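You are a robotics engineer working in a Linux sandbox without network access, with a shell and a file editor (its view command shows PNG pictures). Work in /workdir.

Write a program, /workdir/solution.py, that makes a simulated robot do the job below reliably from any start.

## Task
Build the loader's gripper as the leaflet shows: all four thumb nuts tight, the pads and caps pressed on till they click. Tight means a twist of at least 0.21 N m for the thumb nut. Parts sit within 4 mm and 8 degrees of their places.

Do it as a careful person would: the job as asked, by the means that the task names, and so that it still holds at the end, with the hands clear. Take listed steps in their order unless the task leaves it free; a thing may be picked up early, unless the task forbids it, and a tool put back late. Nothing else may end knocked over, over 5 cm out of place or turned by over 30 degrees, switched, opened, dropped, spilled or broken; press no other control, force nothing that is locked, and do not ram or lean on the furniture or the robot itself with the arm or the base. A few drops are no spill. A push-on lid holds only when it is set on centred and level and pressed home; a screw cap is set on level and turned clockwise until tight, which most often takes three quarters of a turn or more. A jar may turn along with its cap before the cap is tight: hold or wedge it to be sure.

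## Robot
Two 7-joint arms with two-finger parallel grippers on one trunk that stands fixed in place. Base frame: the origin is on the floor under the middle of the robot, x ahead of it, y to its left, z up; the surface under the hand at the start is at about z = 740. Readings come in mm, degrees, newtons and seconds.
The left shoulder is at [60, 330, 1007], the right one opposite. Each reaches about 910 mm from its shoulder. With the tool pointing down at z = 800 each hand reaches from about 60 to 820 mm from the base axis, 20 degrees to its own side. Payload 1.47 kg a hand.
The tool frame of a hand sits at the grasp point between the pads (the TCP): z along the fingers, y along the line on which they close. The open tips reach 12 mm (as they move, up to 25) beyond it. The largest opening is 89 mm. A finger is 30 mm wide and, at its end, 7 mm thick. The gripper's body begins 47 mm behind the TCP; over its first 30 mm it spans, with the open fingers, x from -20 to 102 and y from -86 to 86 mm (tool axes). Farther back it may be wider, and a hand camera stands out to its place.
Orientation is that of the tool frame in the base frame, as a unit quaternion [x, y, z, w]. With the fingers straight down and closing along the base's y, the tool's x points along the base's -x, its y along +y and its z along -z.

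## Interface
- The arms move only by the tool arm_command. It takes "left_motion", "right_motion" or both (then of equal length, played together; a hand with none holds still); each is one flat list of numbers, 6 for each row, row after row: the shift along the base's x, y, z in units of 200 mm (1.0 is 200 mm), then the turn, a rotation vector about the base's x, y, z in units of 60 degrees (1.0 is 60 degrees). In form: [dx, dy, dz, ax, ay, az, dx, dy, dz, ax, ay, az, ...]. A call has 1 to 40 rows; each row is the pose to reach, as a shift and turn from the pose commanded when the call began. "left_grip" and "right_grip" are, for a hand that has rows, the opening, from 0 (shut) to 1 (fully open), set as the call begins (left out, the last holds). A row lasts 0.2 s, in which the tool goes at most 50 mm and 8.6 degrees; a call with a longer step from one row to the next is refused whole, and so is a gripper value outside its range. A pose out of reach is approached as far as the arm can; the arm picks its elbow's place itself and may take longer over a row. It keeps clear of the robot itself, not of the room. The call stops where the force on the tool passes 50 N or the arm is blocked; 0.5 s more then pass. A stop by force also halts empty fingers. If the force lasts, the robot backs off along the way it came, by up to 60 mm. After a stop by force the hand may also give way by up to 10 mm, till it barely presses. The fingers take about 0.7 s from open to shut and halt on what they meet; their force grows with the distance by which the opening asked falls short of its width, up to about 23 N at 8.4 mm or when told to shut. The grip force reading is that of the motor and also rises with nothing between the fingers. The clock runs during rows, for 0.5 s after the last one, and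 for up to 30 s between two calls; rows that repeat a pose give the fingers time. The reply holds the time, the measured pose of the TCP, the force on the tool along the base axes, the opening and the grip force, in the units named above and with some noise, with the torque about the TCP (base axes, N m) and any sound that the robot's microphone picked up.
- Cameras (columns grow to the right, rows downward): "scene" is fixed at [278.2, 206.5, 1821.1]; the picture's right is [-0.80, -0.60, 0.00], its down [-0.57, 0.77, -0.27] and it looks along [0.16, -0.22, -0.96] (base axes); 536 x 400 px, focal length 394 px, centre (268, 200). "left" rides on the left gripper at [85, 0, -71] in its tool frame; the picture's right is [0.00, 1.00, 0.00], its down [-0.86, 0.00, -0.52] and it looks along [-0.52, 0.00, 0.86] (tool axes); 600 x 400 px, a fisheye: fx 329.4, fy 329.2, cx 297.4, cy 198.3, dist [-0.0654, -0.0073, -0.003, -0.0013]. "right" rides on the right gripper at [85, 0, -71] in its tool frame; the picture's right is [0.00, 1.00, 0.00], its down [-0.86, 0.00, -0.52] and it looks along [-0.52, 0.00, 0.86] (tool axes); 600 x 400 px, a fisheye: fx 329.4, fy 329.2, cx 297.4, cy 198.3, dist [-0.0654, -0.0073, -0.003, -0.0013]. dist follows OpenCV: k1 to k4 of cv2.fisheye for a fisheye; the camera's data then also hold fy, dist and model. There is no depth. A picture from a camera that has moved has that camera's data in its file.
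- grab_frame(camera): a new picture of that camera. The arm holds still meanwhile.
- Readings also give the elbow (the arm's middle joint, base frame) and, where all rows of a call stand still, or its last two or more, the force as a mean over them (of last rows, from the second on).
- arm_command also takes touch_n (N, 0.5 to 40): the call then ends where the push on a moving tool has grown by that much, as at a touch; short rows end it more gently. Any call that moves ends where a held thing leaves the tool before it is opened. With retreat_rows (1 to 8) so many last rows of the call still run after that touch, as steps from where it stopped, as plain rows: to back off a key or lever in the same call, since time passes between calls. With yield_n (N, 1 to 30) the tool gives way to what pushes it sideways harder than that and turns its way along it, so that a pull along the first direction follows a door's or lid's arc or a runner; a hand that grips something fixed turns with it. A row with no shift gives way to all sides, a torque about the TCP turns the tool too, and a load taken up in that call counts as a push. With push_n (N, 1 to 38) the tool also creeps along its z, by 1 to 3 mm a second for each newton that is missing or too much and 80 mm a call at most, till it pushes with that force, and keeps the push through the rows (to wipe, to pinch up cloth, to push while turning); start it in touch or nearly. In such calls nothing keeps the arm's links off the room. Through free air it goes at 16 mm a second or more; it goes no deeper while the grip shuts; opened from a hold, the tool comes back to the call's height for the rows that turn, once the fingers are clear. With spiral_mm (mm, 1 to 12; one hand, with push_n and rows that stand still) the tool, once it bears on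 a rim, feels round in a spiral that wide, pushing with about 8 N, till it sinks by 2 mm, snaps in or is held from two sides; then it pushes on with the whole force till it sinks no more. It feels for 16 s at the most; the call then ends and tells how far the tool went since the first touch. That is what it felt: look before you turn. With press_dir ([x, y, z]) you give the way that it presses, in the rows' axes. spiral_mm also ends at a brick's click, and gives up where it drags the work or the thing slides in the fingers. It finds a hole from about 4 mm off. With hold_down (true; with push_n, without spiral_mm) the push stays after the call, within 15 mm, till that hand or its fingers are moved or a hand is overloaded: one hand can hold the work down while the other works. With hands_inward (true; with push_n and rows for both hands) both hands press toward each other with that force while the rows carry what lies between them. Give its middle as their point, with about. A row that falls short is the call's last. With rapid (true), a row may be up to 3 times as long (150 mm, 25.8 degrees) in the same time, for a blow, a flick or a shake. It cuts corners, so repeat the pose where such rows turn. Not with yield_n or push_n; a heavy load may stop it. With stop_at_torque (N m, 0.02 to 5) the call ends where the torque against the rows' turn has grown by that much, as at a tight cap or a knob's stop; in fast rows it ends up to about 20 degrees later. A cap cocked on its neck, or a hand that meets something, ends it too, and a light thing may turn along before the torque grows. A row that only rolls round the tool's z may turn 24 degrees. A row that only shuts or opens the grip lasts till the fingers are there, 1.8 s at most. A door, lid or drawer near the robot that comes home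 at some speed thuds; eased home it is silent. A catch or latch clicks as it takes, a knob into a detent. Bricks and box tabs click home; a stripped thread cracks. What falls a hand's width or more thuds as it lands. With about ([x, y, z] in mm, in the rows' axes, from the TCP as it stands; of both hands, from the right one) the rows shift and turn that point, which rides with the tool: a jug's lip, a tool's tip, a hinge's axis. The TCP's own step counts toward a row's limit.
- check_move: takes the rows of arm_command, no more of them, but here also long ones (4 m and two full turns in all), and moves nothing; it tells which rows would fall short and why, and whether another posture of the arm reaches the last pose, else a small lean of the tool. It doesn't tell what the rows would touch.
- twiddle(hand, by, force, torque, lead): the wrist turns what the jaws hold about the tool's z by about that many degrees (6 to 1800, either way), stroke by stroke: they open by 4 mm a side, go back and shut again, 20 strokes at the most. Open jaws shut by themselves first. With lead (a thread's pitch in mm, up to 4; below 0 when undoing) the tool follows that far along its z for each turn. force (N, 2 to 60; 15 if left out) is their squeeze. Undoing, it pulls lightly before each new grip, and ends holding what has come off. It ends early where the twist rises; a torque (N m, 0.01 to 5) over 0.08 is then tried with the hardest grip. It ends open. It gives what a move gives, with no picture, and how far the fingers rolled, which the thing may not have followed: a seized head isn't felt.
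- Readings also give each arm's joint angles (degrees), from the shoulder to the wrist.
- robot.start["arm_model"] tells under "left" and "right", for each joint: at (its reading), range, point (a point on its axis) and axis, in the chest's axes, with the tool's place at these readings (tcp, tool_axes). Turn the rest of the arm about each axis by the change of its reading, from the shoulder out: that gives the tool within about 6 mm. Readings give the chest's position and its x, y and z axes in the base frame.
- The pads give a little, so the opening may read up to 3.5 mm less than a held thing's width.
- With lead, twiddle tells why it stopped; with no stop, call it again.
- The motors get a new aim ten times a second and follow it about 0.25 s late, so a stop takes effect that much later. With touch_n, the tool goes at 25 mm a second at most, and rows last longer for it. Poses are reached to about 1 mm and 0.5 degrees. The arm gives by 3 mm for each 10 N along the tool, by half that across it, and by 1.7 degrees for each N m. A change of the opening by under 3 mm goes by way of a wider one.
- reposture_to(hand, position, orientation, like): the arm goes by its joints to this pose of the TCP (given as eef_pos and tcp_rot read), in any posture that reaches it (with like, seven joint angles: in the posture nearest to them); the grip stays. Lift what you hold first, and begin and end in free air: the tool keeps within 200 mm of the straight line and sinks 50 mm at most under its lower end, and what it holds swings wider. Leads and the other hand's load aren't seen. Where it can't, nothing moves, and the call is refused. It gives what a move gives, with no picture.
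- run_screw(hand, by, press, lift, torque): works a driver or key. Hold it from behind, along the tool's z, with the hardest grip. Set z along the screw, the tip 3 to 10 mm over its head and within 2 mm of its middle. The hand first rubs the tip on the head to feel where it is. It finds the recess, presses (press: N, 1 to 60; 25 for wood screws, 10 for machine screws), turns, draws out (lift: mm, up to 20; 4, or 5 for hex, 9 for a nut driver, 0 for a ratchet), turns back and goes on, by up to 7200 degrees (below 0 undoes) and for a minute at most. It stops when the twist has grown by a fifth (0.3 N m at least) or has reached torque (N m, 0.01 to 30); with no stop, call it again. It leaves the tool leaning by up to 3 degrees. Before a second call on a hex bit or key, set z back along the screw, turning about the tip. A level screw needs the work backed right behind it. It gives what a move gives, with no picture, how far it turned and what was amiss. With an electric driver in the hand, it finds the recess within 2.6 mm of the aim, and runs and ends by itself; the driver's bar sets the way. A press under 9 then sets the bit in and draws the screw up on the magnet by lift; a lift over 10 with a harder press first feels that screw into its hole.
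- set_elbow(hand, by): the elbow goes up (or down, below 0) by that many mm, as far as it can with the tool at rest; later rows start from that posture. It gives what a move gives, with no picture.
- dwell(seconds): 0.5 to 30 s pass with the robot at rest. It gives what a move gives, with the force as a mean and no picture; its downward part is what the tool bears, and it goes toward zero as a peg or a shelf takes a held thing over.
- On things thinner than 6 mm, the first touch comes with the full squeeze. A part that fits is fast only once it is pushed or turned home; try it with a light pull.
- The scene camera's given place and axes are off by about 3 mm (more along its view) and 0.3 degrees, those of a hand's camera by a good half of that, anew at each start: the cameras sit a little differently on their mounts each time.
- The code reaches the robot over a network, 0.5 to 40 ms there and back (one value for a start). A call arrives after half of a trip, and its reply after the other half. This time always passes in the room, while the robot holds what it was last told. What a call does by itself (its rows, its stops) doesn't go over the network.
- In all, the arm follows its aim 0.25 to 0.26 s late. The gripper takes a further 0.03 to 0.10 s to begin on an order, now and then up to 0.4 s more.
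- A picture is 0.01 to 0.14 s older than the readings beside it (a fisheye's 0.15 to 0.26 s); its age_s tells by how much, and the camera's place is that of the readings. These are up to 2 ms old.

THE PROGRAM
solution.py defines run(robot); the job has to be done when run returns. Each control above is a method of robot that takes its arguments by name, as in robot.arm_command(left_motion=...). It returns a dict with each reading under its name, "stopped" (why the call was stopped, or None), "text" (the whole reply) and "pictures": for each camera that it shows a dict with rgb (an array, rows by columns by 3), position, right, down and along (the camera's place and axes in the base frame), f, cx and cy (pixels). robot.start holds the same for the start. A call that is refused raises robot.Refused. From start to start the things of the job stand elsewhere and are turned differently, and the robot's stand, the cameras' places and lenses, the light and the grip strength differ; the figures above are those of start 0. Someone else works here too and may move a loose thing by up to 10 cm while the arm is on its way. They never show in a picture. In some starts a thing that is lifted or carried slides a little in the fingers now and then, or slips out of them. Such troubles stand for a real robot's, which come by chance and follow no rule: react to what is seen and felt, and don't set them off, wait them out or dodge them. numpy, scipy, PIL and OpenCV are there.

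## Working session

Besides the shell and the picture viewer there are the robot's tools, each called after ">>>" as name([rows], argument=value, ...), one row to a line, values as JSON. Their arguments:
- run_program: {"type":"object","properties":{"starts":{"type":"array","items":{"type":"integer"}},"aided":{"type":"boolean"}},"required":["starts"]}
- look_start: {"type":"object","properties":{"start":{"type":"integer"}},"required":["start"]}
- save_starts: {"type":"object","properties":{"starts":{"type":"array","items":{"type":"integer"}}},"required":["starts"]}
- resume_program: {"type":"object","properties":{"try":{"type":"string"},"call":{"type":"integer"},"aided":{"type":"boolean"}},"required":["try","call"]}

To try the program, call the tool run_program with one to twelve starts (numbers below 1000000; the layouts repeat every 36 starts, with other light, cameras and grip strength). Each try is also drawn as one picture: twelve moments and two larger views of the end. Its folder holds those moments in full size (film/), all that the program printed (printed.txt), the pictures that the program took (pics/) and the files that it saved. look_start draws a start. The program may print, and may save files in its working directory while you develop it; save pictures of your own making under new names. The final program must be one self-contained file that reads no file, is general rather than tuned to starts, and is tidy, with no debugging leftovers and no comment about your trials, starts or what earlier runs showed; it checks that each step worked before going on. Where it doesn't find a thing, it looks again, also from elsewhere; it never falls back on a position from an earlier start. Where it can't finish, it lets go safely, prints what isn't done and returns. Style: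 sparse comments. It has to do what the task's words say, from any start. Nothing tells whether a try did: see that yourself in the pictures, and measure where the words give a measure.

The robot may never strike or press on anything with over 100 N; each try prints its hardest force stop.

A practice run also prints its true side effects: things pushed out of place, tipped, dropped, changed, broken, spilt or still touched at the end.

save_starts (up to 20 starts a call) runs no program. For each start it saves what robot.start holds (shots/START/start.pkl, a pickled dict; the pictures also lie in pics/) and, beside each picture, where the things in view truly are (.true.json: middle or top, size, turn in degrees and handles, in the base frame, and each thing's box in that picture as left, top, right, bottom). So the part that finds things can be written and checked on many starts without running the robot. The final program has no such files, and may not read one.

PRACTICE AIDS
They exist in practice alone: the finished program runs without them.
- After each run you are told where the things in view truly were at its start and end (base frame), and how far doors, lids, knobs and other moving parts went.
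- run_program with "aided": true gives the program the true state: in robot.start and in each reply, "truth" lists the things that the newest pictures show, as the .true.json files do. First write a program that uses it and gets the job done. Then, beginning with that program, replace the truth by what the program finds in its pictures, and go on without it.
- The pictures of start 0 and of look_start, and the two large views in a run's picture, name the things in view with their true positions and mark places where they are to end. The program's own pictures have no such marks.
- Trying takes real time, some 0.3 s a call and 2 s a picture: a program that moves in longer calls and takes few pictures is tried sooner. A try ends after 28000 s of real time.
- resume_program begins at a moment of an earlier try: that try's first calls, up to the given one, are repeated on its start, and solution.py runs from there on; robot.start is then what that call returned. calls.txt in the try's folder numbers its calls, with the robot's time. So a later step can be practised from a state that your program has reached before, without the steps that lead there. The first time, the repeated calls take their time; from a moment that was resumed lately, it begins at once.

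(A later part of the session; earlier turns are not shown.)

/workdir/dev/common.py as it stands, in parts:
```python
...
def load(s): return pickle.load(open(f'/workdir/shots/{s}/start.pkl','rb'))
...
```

```bash
cd /workdir && cat src/h_mover.py src/i_job.py
```

```text
# ---------------------------------------------------------------- moving about and choosing grips

def aimed(x, y, z, yaw, pitch=0.0):
    """A tool pose; at yaw 0 the camera is toward -x, and pitch lifts the camera's side."""
    return pose([x, y, z], turn([0, 0, yaw]) @ DOWN @ turn([0, pitch, 0]))


def gripping(x, y, yaw, pitch, tips, width):
    """The tool pose that pinches at (x, y) with the fingers' lowest corner at height `tips`."""
    aside = np.clip(0.4 * pitch, -9, 9)
    z = tips + (15 - abs(aside)) * abs(np.sin(np.radians(pitch)))
    return aimed(x, y, z, yaw, pitch) @ pose([aside, 0, -tip_reach(width)])


Grip = namedtuple("Grip", "cost hand tool width opening")


class Mover:
    def __init__(self, robot):
        self.robot, self.readings = robot, dict(robot.start)
        self.hands = [Hand(robot, self.readings, name) for name in ("left", "right")]
        self.bench = None

    def other(self, hand):
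        return self.hands[hand is self.hands[0]]

    def route(self, hand, goal):
        """Poses to swing through: the lowest way that keeps hand and load clear of everything."""
        X, things = hand.skin(), self.bench.obstacles(hand.load) + [self.other(hand).thing()]

        def free(T, margin=12):
            P = apply(T, X)
            return P[:, 2].min() > TABLE + 36 + margin and gap(P, things, margin) >= margin

        def lifted(T):
            return next((M for M in (hand.leaned(raised(T, h)) for h in range(0, 300, 10)) if free(M, 16)), hand.leaned(T))

        def clear(qs):
            return all(free(hand.forward(q)[0], 8) for a, b in zip(qs, qs[1:])
                       for q in np.linspace(a, b, int(np.abs(b - a).max() / 3) + 2)[1:-1])

        ends = [lifted(hand.aim), lifted(goal)]
        for detour in (False, True):
            for floor in np.arange(min(T[2, 3] for T in ends), 1130, 20):
                way = [hand.leaned(raised(T, max(0, floor - T[2, 3]))) for T in ends]
                qs = [hand.joints(T, margin=-6) for T in way]
                if qs[0] is None:
                    qs[0] = np.array(hand.read("joint angles"))
                if qs[1] is None:
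                    break
                if detour:
                    via = hand.joints(aimed(420, 200 * hand.side, floor, 180))
                    qs[1:1] = [np.r_[via[:6], q[6]] for q in qs]
                if clear(qs):
                    return way, qs
        raise Trouble(f"the {hand.name} arm has no free way")

    def travel(self, hand, goal):
        if not self.other(hand).parked:
            self.park(self.other(hand))
        hand.parked = False
        self.follow(hand, goal)

    def follow(self, hand, goal):
        (first, last), qs = self.route(hand, goal)
        if first[2, 3] > hand.aim[2, 3] + 3:
            hand.line(first)
        for a, b in zip(qs, qs[1:]):
            if hand.load:
                hand.glide(a, b)
            else:
                for q in np.linspace(a, b, int(abs(b[0] - a[0]) / 65) + 2)[1:]:
                    hand.swing(hand.forward(q)[0], q)
        goal = hand.leaned(goal)
        if last[2, 3] > goal[2, 3] + 1 and hand.line(goal)["stopped"]:
            raise Trouble(f"the {hand.name} hand met something on its way down")

    def park(self, hand):
        self.follow(hand, aimed(290, 360 * hand.side, 1060, 180))
        hand.parked = True

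    def cost(self, hand, T, opening, things, lean=0.0):
        """How awkward it is to bring the open fingers straight down to this pose; inf if they can't get there."""
        M = hand.leaned(T, 3)
        leaning = np.linalg.norm(turn_vector(M[:3, :3] @ T[:3, :3].T))
        if leaning > lean + 0.01 or hand.side * T[1, 3] < -230:
            return np.inf
        q = hand.joints(M, margin=8)
        if q is None:
            return np.inf
        P = apply(M, hand_skin(round(opening)))
        if P[:, 2].min() < TABLE + 0.5 or gap(P, things, 2) < 0.4 or gap(P, self.bench.upright(), 18) < 18:
            return np.inf
        room = min(gap(P + UP * h, things, 8) for h in (7, 20, 35))
        if room < 1.2:
            return np.inf
        return 24 / room - 3 + 4 * leaning + max(0, abs(q[6]) - 120) / 60 + max(0, 30 - hand.slack(M)) / 15

    def grips(self, hand, part, pitches=(0,)):
        """The ways in which this hand can pick the part up, each at its least pitch."""
        kit, things, found = part.kit, self.bench.things(part), []
        for x, y, yaw in kit.grips:
            for pitch in pitches:
                T = part.T @ gripping(x, y, yaw, pitch, kit.tips, kit.width)
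                cost, opening = min((self.cost(hand, T, kit.width + 2 * spare, things) + 8 / spare, kit.width + 2 * spare)
                                    for spare in (8, 5, 3))
                if cost < np.inf:
                    cost += apart((x, y), kit.grips[0]) / 12 + abs(pitch) / 5 - hand.side * T[1, 3] / 300
                    found.append(Grip(cost, hand, T, kit.width, opening))
                    break
        return found

    def seating(self, hand, part, hold, seat, lean=3.0):
        """The best of the part's equal poses in a seat, for a hand that holds it so: cost and pose."""
        things, opening = self.bench.things(part), part.kit.width + 8
        poses = [seat @ flat(0, 0, 0, yaw) for yaw in range(0, 360, part.kit.period or 15)]
        return min(((self.cost(hand, S @ inverse(hold), opening, things, lean), S) for S in poses), key=lambda c: c[0])

    def finishers(self, part, seat):
        """The hands and grips, in the part's frame, with which it can be put into its seat, and their costs."""
        kit, ways = part.kit, []
        for hand in self.hands:
            for x, y, yaw in kit.grips if kit.period else kit.grips[:1]:
                G = gripping(x, y, yaw, 0, kit.tips, kit.width)
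                cost = self.seating(hand, part, inverse(G), seat)[0]
                if cost < np.inf:
                    ways += [(cost, hand, G)] if kit.period else [(cost, hand, flat(0, 0, 0, g[2]) @ G) for g in kit.grips]
        return ways

    def clearing(self, hand, part, hold, finishers=()):
        """A free place on the table where this hand can stand the part, and from which a finisher can take it."""
        bench, things = self.bench, self.bench.things(part)
        outline = skin(part.solids, 10) - middle(part.solids) * [1, 1, 0]
        size = np.hypot(*outline[:, :2].T).max()
        spots = []
        for X in range(-440, 441, 40):
            for Y in range(-220, 141, 30):
                p = apply(bench.base, [X, Y, 4])
                room = gap(np.array([p, p + 26 * UP]), things, size + 60) - size
                reach = min([hand.slack(aimed(*p, 0)), max([h.slack(aimed(*p, 0)) for _, h, _ in finishers], default=99)])
                if room > 15 - 0.7 * size and reach > 0:
                    spots.append((apart(p, hand.aim[:3, 3]) / 150 + abs(X) / 300 - room / 10 - min(reach, 60) / 30, X, Y))
        for _, X, Y in sorted(spots)[:40]:
            options = []
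            for yaw in range(0, 360, 30):
                S = bench.base @ flat(X, Y, 0, yaw) @ pose(-middle(part.solids) * [1, 1, 0])
                P = apply(S, skin(part.solids, 10))
                if gap(P, things, 20) >= 20 and bench.on_table(P, 20).all():
                    options.append((self.cost(hand, S @ inverse(hold), part.kit.width + 12, things), S))
            for cost, S in sorted(options, key=lambda o: o[0]):
                if cost < 6 and (not finishers or any(self.cost(h, S @ G, part.kit.width + 16, things) < 4 for _, h, G in finishers)):
                    return S
        raise Trouble(f"there is no free place for the {part.kind}")


# ---------------------------------------------------------------- the job

PITCH, TWIST = 1.25, 0.3
Step = namedtuple("Step", "kind seat tops proud", defaults=[0.0])


class Job(Mover):
    def survey(self):
        pictures = self.robot.start["pictures"]
        views = [hand.view_of(pictures[hand.name]) for hand in self.hands]
        scene = View(pictures["scene"], np.zeros(6))
        scene.table = table_colour(scene)
        self.bench = bench = Bench(views + [scene])
        note('base', bench.base[:3, 3], heading(bench.base[:, 0]))  #DEV
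        for hand in self.hands:
            x, y, _ = apply(bench.base, [-15 - 35 * hand.side, 0, 0])
            for yaw in (45, 135, 225, 315):
                self.travel(hand, aimed(x, y, TABLE + 150, yaw + heading(hand.outward(np.r_[x, y, 0]))))
                views.append(hand.look())
        bench.base, fixes = calibrate(views, bench.base)
        note('base', bench.base[:3, 3], heading(bench.base[:, 0]))  #DEV
        for hand in self.hands:
            hand.fix = fixes[hand.name]
        bench.find_leaflet(views + [scene])
        for i, view in enumerate(views):
            bench.study(view, bench.base[:3, 3], 600 if i < 2 else 320, 2.0)
        self.search(bench.missing)

    def search(self, wanted):
        """Look the table over, place by place, for as long as something is wanted."""
        bench = self.bench
        spots = [(s * X, Y, yaw) for X, Y, yaw in ((330, 0, 90), (150, -150, 150), (350, 120, 30), (380, -120, 0), (120, 60, 200))
                 for s in SIDES]
        for X, Y, yaw in spots:
            if not wanted():
                return
            note('search', wanted())  #DEV
            hand = self.hands[X > 0]
            x, y, _ = apply(bench.base, [X, Y, 0])
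            poses = [aimed(x, y, 980, -hand.side * yaw + more, 12) for more in (0, 30, -30, 60)]
            T = next((T for T in poses if hand.joints(hand.leaned(T), margin=8) is not None), None)
            if T is not None:
                self.travel(hand, T)
                bench.study(hand.look(), T[:3, 3], 450, 2.0)

    def choose(self, kind, seat):
        """A part of this kind and a grip: one that takes it to its seat if there is any, else one that brings it nearer."""
        parts = [p for p in self.bench.loose if p.kind == kind]
        if not parts:
            raise Trouble(f"no {kind} is in sight")
        finishers, options = self.finishers(parts[0], seat), []
        for part in parts:
            for hand in self.hands:
                for grip in self.grips(hand, part):
                    G = inverse(part.T) @ grip.tool
                    cost = min((c for c, h, M in finishers if h is hand and np.allclose(M, G, atol=0.1)), default=30)
                    options.append((grip.cost + cost + 0.5 * hand.parked, part, grip, cost < 30))
        if not options:
            options = [(grip.cost, part, grip, False) for part in parts for hand in self.hands
                       for grip in self.grips(hand, part, range(5, 46, 5))]
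        if not options:
            raise Trouble(f"the {kind} can't be gripped where it lies")
        _, part, grip, direct = min(options, key=lambda option: option[0])
        note('choose', kind, part.T[:3, 3], grip.hand.name, direct, grip.cost, grip.opening, 'tilt', 180 - tilt_of(grip.tool))  #DEV
        return part, grip, None if direct else finishers

    def pick(self, part, grip):
        hand, bench = grip.hand, self.bench
        G = inverse(part.T) @ grip.tool
        if abs(hand.opening() - grip.opening) > 2:
            hand.grip(grip.opening)
        self.travel(hand, raised(grip.tool, 62 - part.kit.tips))
        before = part.T
        view = hand.look()
        shown = bench.study(view, part.centre(), 190, 1.2)
        show(view, [part.thing()] + bench.things(part), 'pre')  #DEV
        note('pre', part.kind, part.T[:3, 3], part.T[:3, 3] - before[:3, 3], heading(part.T[:, 0]))  #DEV
        if part not in shown:
            raise Trouble(f"the {part.kind} isn't where it was")
        T = part.T @ G
        if self.cost(hand, T, grip.opening, bench.things(part), 1.0) == np.inf:
            raise Trouble(f"the {part.kind} needs another grip")
        hand.line(hand.leaned(raised(T, 46 - part.kit.tips), 1))
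        if hand.line(T, step=5, touch_n=4)["stopped"]:
            raise Trouble(f"the fingers met something beside the {part.kind}")
        hand.grip(0)
        if not grip.width - 5 < hand.opening() < grip.width + 1.5:
            hand.grip(grip.opening)
            raise Trouble(f"the fingers missed the {part.kind}")
        view = hand.look()
        part.T, support = fit([view], part.solids, part.T, part.play(1.5, 2), bench.things(part))
        hand.load, hand.hold, hand.width = part, inverse(view.tool) @ part.T, hand.opening()
        note('gripped', part.kind, part.T[:3, 3], heading(part.T[:, 0]), view.tool[:2, 0])  #DEV
        show(view, [part.thing()], 'grip')  #DEV
        note('hold', hand.hold[:3, 3], inverse(G)[:3, 3], turn_vector(hand.hold[:3, :3] @ G[:3, :3]), support)  #DEV
        bench.loose.remove(part)

    def in_hand(self, hand):
        """Look at the held part; gives the picture and where the part is."""
        part, view = hand.load, hand.look()
        T0 = view.tool @ hand.hold
        pivot = apply(view.tool, [0, 0, 15])
        T, support = fit([view], part.solids, T0, (0.5, 0.5, 0.1, 0.2, 0.2, 0.5 * bool(part.kit.period)), (), axes=view.tool[:3, :3], pivot=pivot)
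        F, s2 = fit([view], part.solids, T0, (3, 0.5, 3, 0.5, 5, 0.5 * bool(part.kit.period)), (), axes=view.tool[:3, :3], pivot=pivot)  #DEV
        for M, s in ((T, support), (F, s2)): note('in hand', (inverse(view.tool) @ M)[:3, 3] - hand.hold[:3, 3], turn_vector((inverse(view.tool) @ M)[:3, :3] @ hand.hold[:3, :3].T), s)  #DEV
        show(view, [(part.solids, T)] + self.bench.built(), 'hand')  #DEV
        return view, T

    def foot(self, hand):
        return (hand.tool() @ hand.hold)[2, 3]

    def sink(self, hand, marks, to, touch):
        """Lower the held part till it bears or its foot is at `to`, slowly near the marked heights."""
        z, rows = (hand.aim @ hand.hold)[2, 3], []
        start = z
        while z > to + 0.01 and len(rows) < 40:
            z -= min(z - to, np.clip(min(abs(z - mark) for mark in marks) - 2.5, 1, 3))
            rows.append([0, 0, z - start, 0, 0, 0])
        return hand.rows(rows, touch_n=touch)

    def insert(self, hand, step):
        """Bring the held part over its pins and slide it down them."""
        part, bench = hand.load, self.bench
        cost, S = self.seating(hand, part, hand.hold, step.seat())
        twist = inverse(step.seat()) @ S
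        tops = [TABLE + top for top in step.tops]
        self.travel(hand, raised(S, tops[0] + 20 - S[2, 3]) @ inverse(hand.hold))
        view, T = self.in_hand(hand)
        hand.hold = inverse(view.tool) @ T
        if step.kind in ("toggle link", "jaw pad"):
            bench.refit_levers(view, [(part.solids, T)])
            S = step.seat() @ twist
        hand.snapped = False
        above = raised(S, tops[0] + 5 - S[2, 3])
        hand.line(hand.leaned(above @ inverse(hand.hold), 3, above[:3, 3]), step=4)
        z, last = S[2, 3] + step.proud, np.inf
        for _ in range(7):
            self.sink(hand, tops + [z], z - 6, 8)
            now = self.foot(hand)
            note('SEAT', part.kind, now - S[2, 3])  #DEV
            if now < z + 1.2:
                part.T = S
                return
            if now > last - 1:
                hand.rows(np.zeros((3, 6)), push_n=12, spiral_mm=3)
            last = now
        raise Trouble(f"the {part.kind} doesn't go onto its pins")

    def let_go(self, hand, spare=4):
        part, hand.load = hand.load, None
        if hand.opening() < hand.width + spare:
            hand.grip(hand.width + 2 * spare)
        hand.line(hand.leaned(raised(hand.aim, 40)), step=15)
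        return part

    def set_down(self, hand, finishers=()):
        part = hand.load
        S = self.clearing(hand, part, hand.hold, finishers)
        note('clearing', S[:3, 3], heading(S[:, 0]))  #DEV
        self.travel(hand, raised(S, 55) @ inverse(hand.hold))
        view, T = self.in_hand(hand)
        hand.hold = inverse(view.tool) @ T
        hand.line(raised(S, 12) @ inverse(hand.hold), step=8)
        self.sink(hand, [TABLE], TABLE - 5, 2.5)
        note('SET', self.foot(hand) - TABLE)  #DEV
        part.T, part.seen_from = S, np.inf
        self.bench.loose.append(self.let_go(hand, 6))

    def tighten(self, hand):
        part, hand.load = hand.load, None
        for _ in range(5):
            reply = hand.call("twiddle", None, hand=hand.name, by=1200, lead=PITCH, torque=TWIST)
            if reply["stopped"]:
                break
        hand.load = part

    def press(self, hand):
        z = hand.load.T[2, 3]
        for force in (12, 18, 25):
            if not hand.snapped:
                hand.by(-UP * (self.foot(hand) - z + 0.3 * force - 1), step=0.7, touch_n=force)
                note('PRESS', self.foot(hand) - z, hand.snapped)  #DEV

    def verify(self, hand, part):
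        view = hand.look()
        T, support = fit([view], part.solids, part.T, part.play(0.7, 2), self.bench.things(part))
        show(view, [(part.solids, T)] + self.bench.built(part), 'done')  #DEV
        note('done', part.kind, (inverse(self.bench.base) @ T)[:3, 3], heading((inverse(self.bench.base) @ T)[:, 0]), support)  #DEV
        part.T = T
        self.bench.fitted.append(part)

    def attempt(self, step):
        """One go at a step; False if the part was only brought nearer."""
        part, grip, finishers = self.choose(step.kind, step.seat())
        hand = grip.hand
        self.pick(part, grip)
        if finishers is not None:
            self.set_down(hand, finishers)
            return False
        self.insert(hand, step)
        if step.kind == "thumb nut":
            self.tighten(hand)
        if step.kind in ("port cap", "jaw pad"):
            self.press(hand)
            hand.by(UP * (part.T[2, 3] - self.foot(hand)))
        self.verify(hand, self.let_go(hand))
        return True

    def mount(self, step):
        for _ in range(8):
            try:
                for hand in self.hands:
                    if hand.load:
                        self.set_down(hand)
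                self.search(lambda: not any(p.kind == step.kind for p in self.bench.loose))
                if self.attempt(step):
                    return
            except Dropped as trouble:
                note('DROPPED', trouble)  #DEV
                hand = next(h for h in self.hands if h.load)
                hand.load, p = None, hand.aim[:3, 3]
                hand.grip(80)
                for yaw in (-60, 60):
                    self.travel(hand, aimed(p[0], p[1], 900, yaw + 180 + heading(hand.outward(p))))
                    view = hand.look()
                    self.bench.study(view, p, 300, 1.5)
                    show(view, self.bench.things(), 'drop')  #DEV
            except Trouble as trouble:
                note('TROUBLE', trouble)  #DEV
        raise Trouble(f"the {step.kind} isn't fitted")

    def placed(self, kind, near):
        """The pose of the fitted part of this kind that is nearest to a point of the fixture."""
        near = apply(self.bench.base, near)
        return min((p.T for p in self.bench.fitted if p.kind == kind), key=lambda T: apart(T[:3, 3], near))

    def steps(self):
        def at(x, y, z, yaw=0.0):
            return lambda: self.bench.base @ flat(x, y, z, yaw)

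        def on(kind, side, x, y, z):
            return lambda: self.placed(kind, [0, side * POST_Y, 0]) @ flat(x, y, z)

        def link(side):
            a, b = on("air cylinder", side, 67, side * 13, 22)()[:3, 3], on("finger lever", side, -32, 0, 12)()[:3, 3]
            note('pins', apart(a, b))  #DEV
            return flat(*(a + b) / 2, heading(b - a))

        return [
            Step("slide rail", at(DOWEL_X, 0, PLATE, 90), [DOWEL_TOP]),
            Step("air cylinder", at(STUD_X, 0, PLATE), [STUD_TOP]),
            *(Step("thumb nut", at(STUD_X, s * STUD_Y, 44), [STUD_TOP], 7.8) for s in SIDES),
            *(Step("flanged bush", at(0, s * POST_Y, PLATE), [POST_TOP]) for s in SIDES),
            *(Step("finger lever", at(0, s * POST_Y, 42, -s * 4.95), [POST_TOP, 54]) for s in SIDES),
            *(Step("toggle link", lambda s=s: link(s), [71.4, 69.5]) for s in SIDES),
            *(Step("spacer sleeve", at(0, s * POST_Y, 54), [POST_TOP]) for s in SIDES),
            Step("cover plate", at(-14, 0, 72), [POST_TOP]),
            *(Step("thumb nut", at(0, s * POST_Y, 82), [POST_TOP], 8.8) for s in SIDES),
            *(Step("port cap", on("air cylinder", s, s * 22, 0, 32), [73.2], 5) for s in SIDES),
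            *(Step("jaw pad", on("finger lever", s, 150, 0, 12), [65.5], 5) for s in SIDES),
        ]
```

```bash
cd /workdir && cat dev/build.sh dev/devlog.py dev/x1.py dev/x4.py dev/common.py dev/resume.sh dev/plantest.py; ls runs | head -80
```

```text
#!/bin/bash
# build.sh final | dev [extra.py]
cd /workdir
if [ "$1" = final ]; then cat src/*.py | grep -v '#DEV' > solution.py; else cat src/*.py dev/devlog.py $2 > solution.py; fi
python3 -c "import ast;ast.parse(open('solution.py').read())" && wc -l solution.py


import pickle, os
LOG = open('log.txt', 'w')
VIEWS = []
T0 = time.time()
NCALL = [0]
def note(*a):
    print(*[np.round(x, 2).tolist() if isinstance(x, np.ndarray) else (round(x, 2) if isinstance(x, float) else x) for x in a], file=LOG, flush=True)
def log_call(hand, control, arguments, reply):
    NCALL[0] += 1
    h = hand.name
    a = {k: (np.round(np.array(v[-6:]) * [200, 200, 200, 60, 60, 60], 1).tolist(), len(v) // 6) if k.endswith('motion') else (round(v, 2) if isinstance(v, float) else v) for k, v in arguments.items() if k not in ('like', 'orientation', 'position', 'hand')}
    extra = {k: v for k, v in reply.items() if not (k.startswith(('left_', 'right_', 'chest')) or k in ('t', 'text', 'pictures', 'stopped', 'truth') or 'joints allow' in k or k.startswith('stopped'))}
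    note(f'  #{NCALL[0]} t={reply.get("t")}', h[0], control[:4], a, '->', reply.get(h + '_eef_pos'), 'F', reply.get(h + '_contact_force'), 'M', reply.get(h + '_torque'), 'w', reply.get(h + '_gripper_width'), 'j3/7', [reply[h + '_joint angles'][i] for i in (2, 6)] if h + '_joint angles' in reply else '', (reply.get('stopped') or '').replace('the force on the tool changed by as much as was asked', 'TOUCH')[:200], extra or '')
def log_view(view, reply):
    NCALL[0] += 1
    view.n = NCALL[0]
    note(f'  #{NCALL[0]} look', view.name, view.tool[:3, 3])
    VIEWS.append(dict(n=view.n, name=view.name, tool=view.tool, truth=reply.get('truth')))
    pickle.dump(VIEWS, open('views.pkl', 'wb'))
def show(view, things, tag):
    s = 2
    im = cv2.resize((255 * (view.rgb / 255.) ** .8).astype(np.uint8), None, fx=s, fy=s, interpolation=cv2.INTER_CUBIC)
    for k, (solids, T) in enumerate(things):
        P, t = view.edges(solids, T, [x for j, x in enumerate(things) if j != k])
        for p in (view.project(apply(T, P)) + .5) * s - .5: cv2.circle(im, (int(p[0] * 16), int(p[1] * 16)), 9, (0, 255, 0) if k == 0 else (255, 0, 255), -1, cv2.LINE_AA, 4)
    cv2.imwrite(f'dbg_{getattr(view, "n", 0):03d}_{tag.replace(" ", "_")}.jpg', im[:, :, ::-1])

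def checkpoint(job, tag):
    state = dict(base=job.bench.base, leaflet=job.bench.leaflet,
        loose=[{k: v for k, v in vars(p).items() if k not in ('solids', 'kit')} for p in job.bench.loose],
        fitted=[{k: v for k, v in vars(p).items() if k not in ('solids', 'kit')} for p in job.bench.fitted],
        hands=[{k: ({a: b for a, b in vars(v).items() if a not in ('solids', 'kit')} if isinstance(v, Part) else v) for k, v in vars(h).items() if k not in ('robot', 'readings')} for h in job.hands],
        readings={k: v for k, v in job.readings.items() if k not in ('pictures', 'truth')}, n=NCALL[0], tag=tag)
    os.makedirs('state', exist_ok=True)
    pickle.dump(state, open(f'state/{NCALL[0]:04d}.pkl', 'wb'))
    note('==', NCALL[0], tag); note('real', time.time() - T0, time.process_time())
def restore(robot, state):
    def part(d):
        p = Part(d['kind'], d['T']); vars(p).update(d); return p
    job = Job.__new__(Job); job.robot, job.readings = robot, dict(state['readings'])
    job.bench = b = Bench.__new__(Bench); b.base, b.leaflet = state['base'], state['leaflet']
    b.loose, b.fitted = [part(d) for d in state['loose']], [part(d) for d in state['fitted']]
    job.hands = []
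    for d in state['hands']:
        h = Hand.__new__(Hand); vars(h).update(d); h.robot, h.readings = robot, job.readings
        if h.load: h.load = part(h.load)
        job.hands.append(h)
    NCALL[0] = state['n']
    return job


def go(job):
    try:
        for step in job.steps()[len(job.bench.fitted):]:
            checkpoint(job, step.kind)
            job.mount(step)
    except Trouble as trouble:
        print('not done:', trouble)
    checkpoint(job, 'end')
    for h in job.hands:
        if not h.parked: job.park(h)

def run(robot):
    job = Job(robot)
    job.survey()
    go(job)


def tour(job, hand):
    if hand.opening() < 85: hand.grip(89)
    views = []
    for yaw in (45, 135, 225, 315):
        c = apply(job.bench.base, [-5, 0, 0])
        T = aimed(c[0], c[1], TABLE + 165, yaw, 10)
        T = shifted(T, unit(T[:3, 0] * [1, 1, 0]) * 55)
        job.travel(hand, T)
        views.append(hand.look())
    return views

def run(robot):
    job = Job(robot)
    job.survey()
    rng = np.random.default_rng(int(job.bench.base[0, 3] * 1000 + job.bench.base[1, 3] * 77) % 100000)
    k = [0, 2, 6, 10, 13, 4, 8, 1][rng.integers(8)]
    note('stage', k)
    def tighten(hand):
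        part, hand.load = hand.load, None
        hand.call("twiddle", None, hand=hand.name, by=200, lead=PITCH, torque=TWIST)
        hand.load = part
    job.tighten = tighten
    try:
        for step in job.steps()[:k]:
            job.mount(step)
    except Trouble as t:
        note('TROUBLE', t)
    bench = job.bench
    DATA = []
    order = list(bench.loose); rng.shuffle(order)
    for part in order[:12]:
        try:
            grips = [g for h in job.hands for g in job.grips(h, part)]
            if not grips or part not in bench.loose: continue
            grip = min(grips, key=lambda g: g.cost); hand = grip.hand
            ref = tour(job, hand)
            job.pick(part, grip)
            over = rng.random() < 0.65
            p = apply(bench.base, [rng.uniform(-150, 150), rng.uniform(-50, 50), 0]) if over else part.T[:3, 3] + (bench.base[:3, 3] - part.T[:3, 3]) * rng.uniform(0.1, 0.5)
            S = flat(p[0], p[1], TABLE + (rng.uniform(105, 135) if over else rng.uniform(60, 100)), heading(part.T[:, 0]) + rng.uniform(-60, 60)) @ pose([0, 0, 0], turn([rng.normal() * 3, rng.normal() * 3, 0]))
            try:
                job.travel(hand, S @ inverse(hand.hold))
            except Dropped:
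                note('NATURAL DROP'); p = hand.aim[:3, 3]
            hand.load = None
            hand.grip(89)
            time.sleep(1.5)
            now = tour(job, hand)
            cands = {tuple(t['centre']): t for v in VIEWS[-4:] for t in v['truth'] if t['name'] == part.kind}
            known = [q.centre() for q in bench.loose + bench.fitted if q.kind == part.kind] + [np.array(d['truth']['centre']) for d in DATA if d['kind'] == part.kind and d['truth']]
            cands = [t for t in cands.values() if all(np.linalg.norm(np.array(t['centre']) - q) > 14 for q in known)]
            truth = min(cands, key=lambda t: apart(t['centre'], p), default=None)
            close = []
            c = np.array(truth['centre']) if truth else p
            note('DROP', part.kind, over, p[:2], truth, apart(c, p))
            for yaw in (60, 180, 300):
                T = aimed(c[0], c[1], max(c[2] + 85, 850), yaw + heading(hand.outward(c)))
                if hand.joints(hand.leaned(T)) is not None and gap(apply(hand.leaned(T), hand.skin()), bench.obstacles(), 12) >= 12:
                    job.travel(hand, T); close.append(hand.look())
            DATA.append(dict(kind=part.kind, p=p, over=over, truth=truth, ref=[v.n for v in ref], now=[v.n for v in now], close=[v.n for v in close],
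                             loose=[(q.kind, q.T) for q in bench.loose], fitted=[(q.kind, q.T) for q in bench.fitted], base=bench.base, leaflet=bench.leaflet))
            pickle.dump(DATA, open('drops.pkl', 'wb'))
        except Trouble as t:
            note('TROUBLE', t)
            for h in job.hands:
                if h.load: h.load = None; h.grip(89)
    note('real', time.time() - T0, time.process_time())
import pickle,sys,json,glob,os
for _f in sorted(glob.glob('/workdir/src/[a-z]_*.py')): exec(compile(open(_f).read(),_f,'exec'))
from sheet import sheet
def load(s): return pickle.load(open(f'/workdir/shots/{s}/start.pkl','rb'))
def loadpic(path):
    p=json.load(open(path[:-4]+'.json')); p['rgb']=cv2.imread(path)[:,:,::-1].copy(); return p
def truthpose(t):
    c=t['centre']; n=t['name']; T=flat(c[0],c[1],TABLE,t['yaw'])
    if n=='slide rail': T=T@flat(0,0,0,90)
    if n=='air cylinder': T=T@flat(-21,0)
    if n=='finger lever': T=T@flat(-59.5,0)
    return T
def truths(s,cam=None):
    seen={}
    for f in glob.glob(f'/workdir/shots/{s}/pics/*{cam or ""}.true.json'):
        for t in json.load(open(f))['things']:
            if cam is None or 'box' in t: seen[(t['name'],tuple(t['centre']))]=t
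    return list(seen.values())
def draw(v,things,s=2,box=None,col=(0,255,0)):
    im=cv2.resize(v.rgb,None,fx=s,fy=s,interpolation=cv2.INTER_CUBIC); A=[]
    for solids,T in things:
        P,t=v.edges(solids,T); uv=v.project(apply(T,P)); A.append(uv)
        for p in (uv+0.5)*s-0.5: cv2.circle(im,(int(p[0]*16),int(p[1]*16)),10,col,-1,cv2.LINE_AA,4)
    if box:
        uv=np.vstack(A); a=np.maximum(((uv.min(0)-box)*s).astype(int),0); b=((uv.max(0)+box)*s).astype(int); im=im[a[1]:b[1],a[0]:b[0]]
    return im

QUIET=[True]
def note(*a):
    if not QUIET[0]: print(*[np.round(x,2).tolist() if isinstance(x,np.ndarray) else (round(x,2) if isinstance(x,float) else x) for x in a])
def show(*a): pass
def views_of(d):
    out=[]
    for c in ('left','right','scene'):
        v=View(d['pictures'][c],np.zeros(6)); v.name=c; v.table=table_colour(v)
        if c!='scene': v.covers=[(hand_solids(88.5),v.given@inverse(CAMERA))]
        out.append(v)
    return out
import re,ast
def run_views(run):
    """call number -> View, plus the log lines"""
    d=glob.glob(f'/workdir/runs/{run}*')[0]; lines=open(d+'/log.txt').read().split('\n')
    pics=[f for f in sorted(glob.glob(d+'/pics/*.png'),key=lambda f:int(os.path.basename(f).split('_')[0])) if not os.path.basename(f).startswith('000')]
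    fix={}; out={}; w={'l':88.5,'r':88.5}; k=0
    for l in lines:
        if l.startswith('calibrated'):
            x=np.array(ast.literal_eval(l[l.index('['):l.index(']')+1])); fix={'left':x[3:9],'right':x[9:15]}
    for l in lines:
        m=re.match(r'\s+#(\d+) t=\S+ (\w) .* w ([\d.]+) ',l)
        if m: w[m[2]]=float(m[3])
        m=re.match(r'\s+#(\d+) look (\w+)',l)
        if m:
            out[int(m[1])]=(pics[k],m[2],w[m[2][0]]); k+=1
    class Lazy(dict):
        def __missing__(s,n):
            f,name,op=out[n]; v=View(loadpic(f),fix.get(name,np.zeros(6))); v.name=name; v.n=n; v.tool=v.given@inverse(CAMERA); v.covers=[(hand_solids(op),v.tool)]
            v.table=table_colour(View(loadpic(d+f'/pics/000_{name}.png'),np.zeros(6))); s[n]=v; return v
    V=Lazy(); V.all=sorted(out); V.dir=d
    return V,lines
#!/bin/bash
# resume.sh run call extra.py : extra.py defines go(job)
cd /workdir
d=$(ls -d runs/$1*); f=$d/state/$(printf %04d $2).pkl
{ cat $3; echo; echo "import base64"; echo "STATE = pickle.loads(base64.b64decode('$(base64 -w0 $f)'))"; echo "def run(robot):"; echo "    go(restore(robot, STATE))"; } > /tmp/extra.py
dev/build.sh dev /tmp/extra.py; echo $d
from common import *
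import time as tm
class R:
    def __init__(s,d): s.start=d
def seats(F):
    return [("slide rail",F@flat(DOWEL_X,0,PLATE,90)),("air cylinder",F@flat(STUD_X,0,PLATE))]+[x for s in SIDES for x in [("thumb nut",F@flat(STUD_X,s*STUD_Y,44))]]+[("flanged bush",F@flat(0,s*POST_Y,PLATE)) for s in SIDES]+[("finger lever",F@flat(0,s*POST_Y,42,-s*4.95)) for s in SIDES]+[("toggle link",F@flat(-50,s*25.9,54,s*35.5)) for s in SIDES]+[("spacer sleeve",F@flat(0,s*POST_Y,54)) for s in SIDES]+[("cover plate",F@flat(-14,0,72))]+[("thumb nut",F@flat(0,s*POST_Y,82)) for s in SIDES]+[("port cap",F@flat(-135+s*22,0,64)) for s in SIDES]+[("jaw pad",F@flat(149.4,s*23,54)) for s in SIDES]
for s in map(int,sys.argv[1:]):
    d=load(s); J=Job(R(d)); f=f'/tmp/bench{s}.pkl'
    if not os.path.exists(f):
        V=views_of(d); B=Bench(V)
        for v in V: B.study(v,B.base[:3,3],600,2.0)
        pickle.dump((B.base,B.leaflet,[(p.kind,p.T) for p in B.loose]),open(f,'wb'))
    B=J.bench=Bench.__new__(Bench); B.base,B.leaflet,L=pickle.load(open(f,'rb')); B.loose=[Part(*x) for x in L]; B.fitted=[]
    out=[]; t0=tm.time()
    for k,S in seats(B.base):
        p=None
        try:
            for i in range(3):
                p,g,fin=J.choose(k,S)
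                if fin is None: break
                T=J.clearing(g.hand,p,inverse(g.tool)@p.T,fin); out.append(f'{k}:{g.hand.name[0]}{180-tilt_of(g.tool):.0f}deg {p.T[:2,3].round()}->{T[:2,3].round()}'); p.T=T
            c=J.seating(g.hand,p,inverse(g.tool)@p.T,S)[0]
            if g.cost>6 or c>6: out.append(f'{k} cost {g.cost:.0f}/{c:.0f}')
        except Trouble as t: out.append(str(t).upper())
        if p is None: p=next((q for q in B.loose if q.kind==k),None)
        if p: B.loose.remove(p)
        B.fitted.append(Part(k,S))
    print(s,B.base[:2,3].round(),f'{tm.time()-t0:.0f}s',out,flush=True)
002_start1
003_start0
004_start0
005_start0
006_start0
007_start0
008_start0
009_start0
010_start0
011_start0
012_start0
013_start2
013_start4
013_start5
013_start6
014_start0
014_start1
014_start10
014_start11
014_start12
014_start13
014_start2
014_start3
014_start5
014_start7
014_start8
014_start9
015_start8
```

View /workdir/start0/pics/000_scene.png

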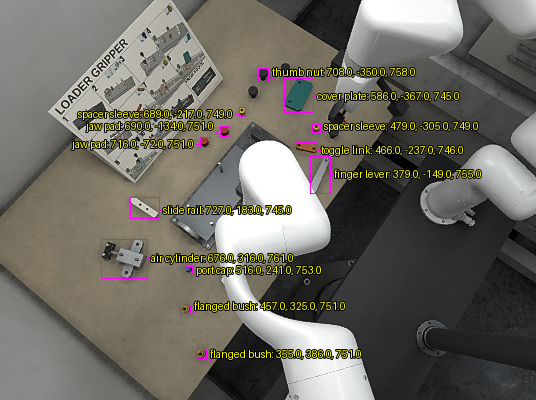

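```bash
cd /workdir && ls runs/012_start0 runs/012_start0/film; ls runs/012_start0/*.png; cat dev/x5.py; python3 - <<'E'
import pickle,numpy as np
d=pickle.load(open('shots/0/start.pkl','rb'))
m=d['arm_model']['right']
for k,v in m.items(): print(k,np.round(np.array(v),2).tolist())
print([k for k in d])
E
```

```text
runs/012_start0:
calls.txt
dbg_022_pre.jpg
dbg_026_grip.jpg
dbg_030_hand.jpg
dbg_035_done.jpg
dbg_040_pre.jpg
dbg_044_grip.jpg
dbg_048_hand.jpg
dbg_053_done.jpg
dbg_057_pre.jpg
dbg_061_grip.jpg
dbg_065_hand.jpg
dbg_073_done.jpg
dbg_076_pre.jpg
dbg_080_grip.jpg
dbg_084_hand.jpg
dbg_092_done.jpg
dbg_096_pre.jpg
dbg_100_grip.jpg
dbg_103_hand.jpg
dbg_108_done.jpg
dbg_112_pre.jpg
dbg_116_grip.jpg
dbg_119_hand.jpg
dbg_124_done.jpg
dbg_128_pre.jpg
dbg_132_grip.jpg
dbg_135_hand.jpg
dbg_140_done.jpg
dbg_144_pre.jpg
dbg_148_grip.jpg
dbg_151_hand.jpg
dbg_159_done.jpg
dbg_162_pre.jpg
dbg_166_grip.jpg
dbg_170_hand.jpg
dbg_175_done.jpg
dbg_179_pre.jpg
dbg_183_grip.jpg
dbg_187_hand.jpg
dbg_192_done.jpg
dbg_197_pre.jpg
dbg_201_grip.jpg
dbg_204_hand.jpg
dbg_209_done.jpg
dbg_213_pre.jpg
dbg_217_grip.jpg
dbg_220_hand.jpg
dbg_225_done.jpg
dbg_228_pre.jpg
dbg_232_grip.jpg
dbg_235_hand.jpg
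dbg_242_done.jpg
dbg_245_pre.jpg
dbg_249_grip.jpg
dbg_252_hand.jpg
dbg_260_done.jpg
dbg_263_pre.jpg
dbg_267_grip.jpg
dbg_270_hand.jpg
dbg_278_done.jpg
dbg_281_pre.jpg
dbg_283_pre.jpg
dbg_287_grip.jpg
dbg_290_hand.jpg
dbg_296_done.jpg
dbg_301_pre.jpg
dbg_305_grip.jpg
dbg_309_hand.jpg
dbg_315_done.jpg
dbg_320_pre.jpg
dbg_324_grip.jpg
dbg_327_hand.jpg
dbg_333_done.jpg
dbg_337_pre.jpg
dbg_341_grip.jpg
dbg_344_hand.jpg
dbg_350_done.jpg
film
film.png
log.txt
pics
printed.txt
solution.py
state

runs/012_start0/film:
00_0s.png
01_26s.png
02_65s.png
03_85s.png
04_107s.png
05_202s.png
06_379s.png
07_513s.png
08_633s.png
09_742s.png
10_997s.png
11_1228s.png
runs/012_start0/film.png


def run(robot):
    job = Mover(robot)
    L, R = job.hands
    def toward(p, target):
        z = unit(np.array(target, float) - p); y = unit(np.cross(UP, z)); x = np.cross(y, z)
        return pose(p, np.c_[x, y, z]) @ pose([0, 0, 0], turn([0, 31, 0]))
    for p, t in (([520, 150, 1150], [100, -520, 1250]), ([620, -20, 1250], [100, -520, 1250]), ([350, 250, 1350], [100, -520, 1250])):
        T = toward(np.array(p, float), t)
        try:
            L.call("reposture_to", T, hand="left", position=T[:3, 3].tolist(), orientation=Rotation.from_matrix(T[:3, :3]).as_quat().tolist())
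            L.look()
        except Trouble as e: print(e)
    robot.grab_frame(camera="scene")
at [76.46, -38.96, -43.04, 122.03, -25.43, 88.68, -138.9]
range [[-175.0, 175.0], [-116.0, 118.0], [-175.0, 175.0], [-3.0, 181.0], [-175.0, 175.0], [-95.0, 178.0], [-175.0, 175.0]]
point [[60.0, -330.0, 0.0], [60.0, -330.0, 0.0], [16.9, -509.1, 227.8], [58.7, -488.5, 252.0], [339.8, -287.4, 314.1], [339.8, -287.4, 314.1], [397.1, -237.5, 217.1]]
axis [[0.0, 0.0, 1.0], [-0.97, 0.23, 0.0], [-0.15, -0.61, 0.78], [-0.59, 0.69, 0.43], [0.75, 0.66, -0.02], [-0.66, 0.75, -0.0], [0.0, 0.0, -1.0]]Traceback (most recent call last):
    return bound(*args, **kwds)
numpy._core._exceptions._UFuncOutputCastingError: Cannot cast ufunc 'multiply' output from dtype('float64') to dtype('bool') with casting rule 'same_kind'

During handling of the above exception, another exception occurred:

Traceback (most recent call last):
  File "<stdin>", line 4, in <module>
numpy._core._exceptions._UFuncOutputCastingError: Cannot cast ufunc 'multiply' output from dtype('float64') to dtype('bool') with casting rule 'same_kind'
```

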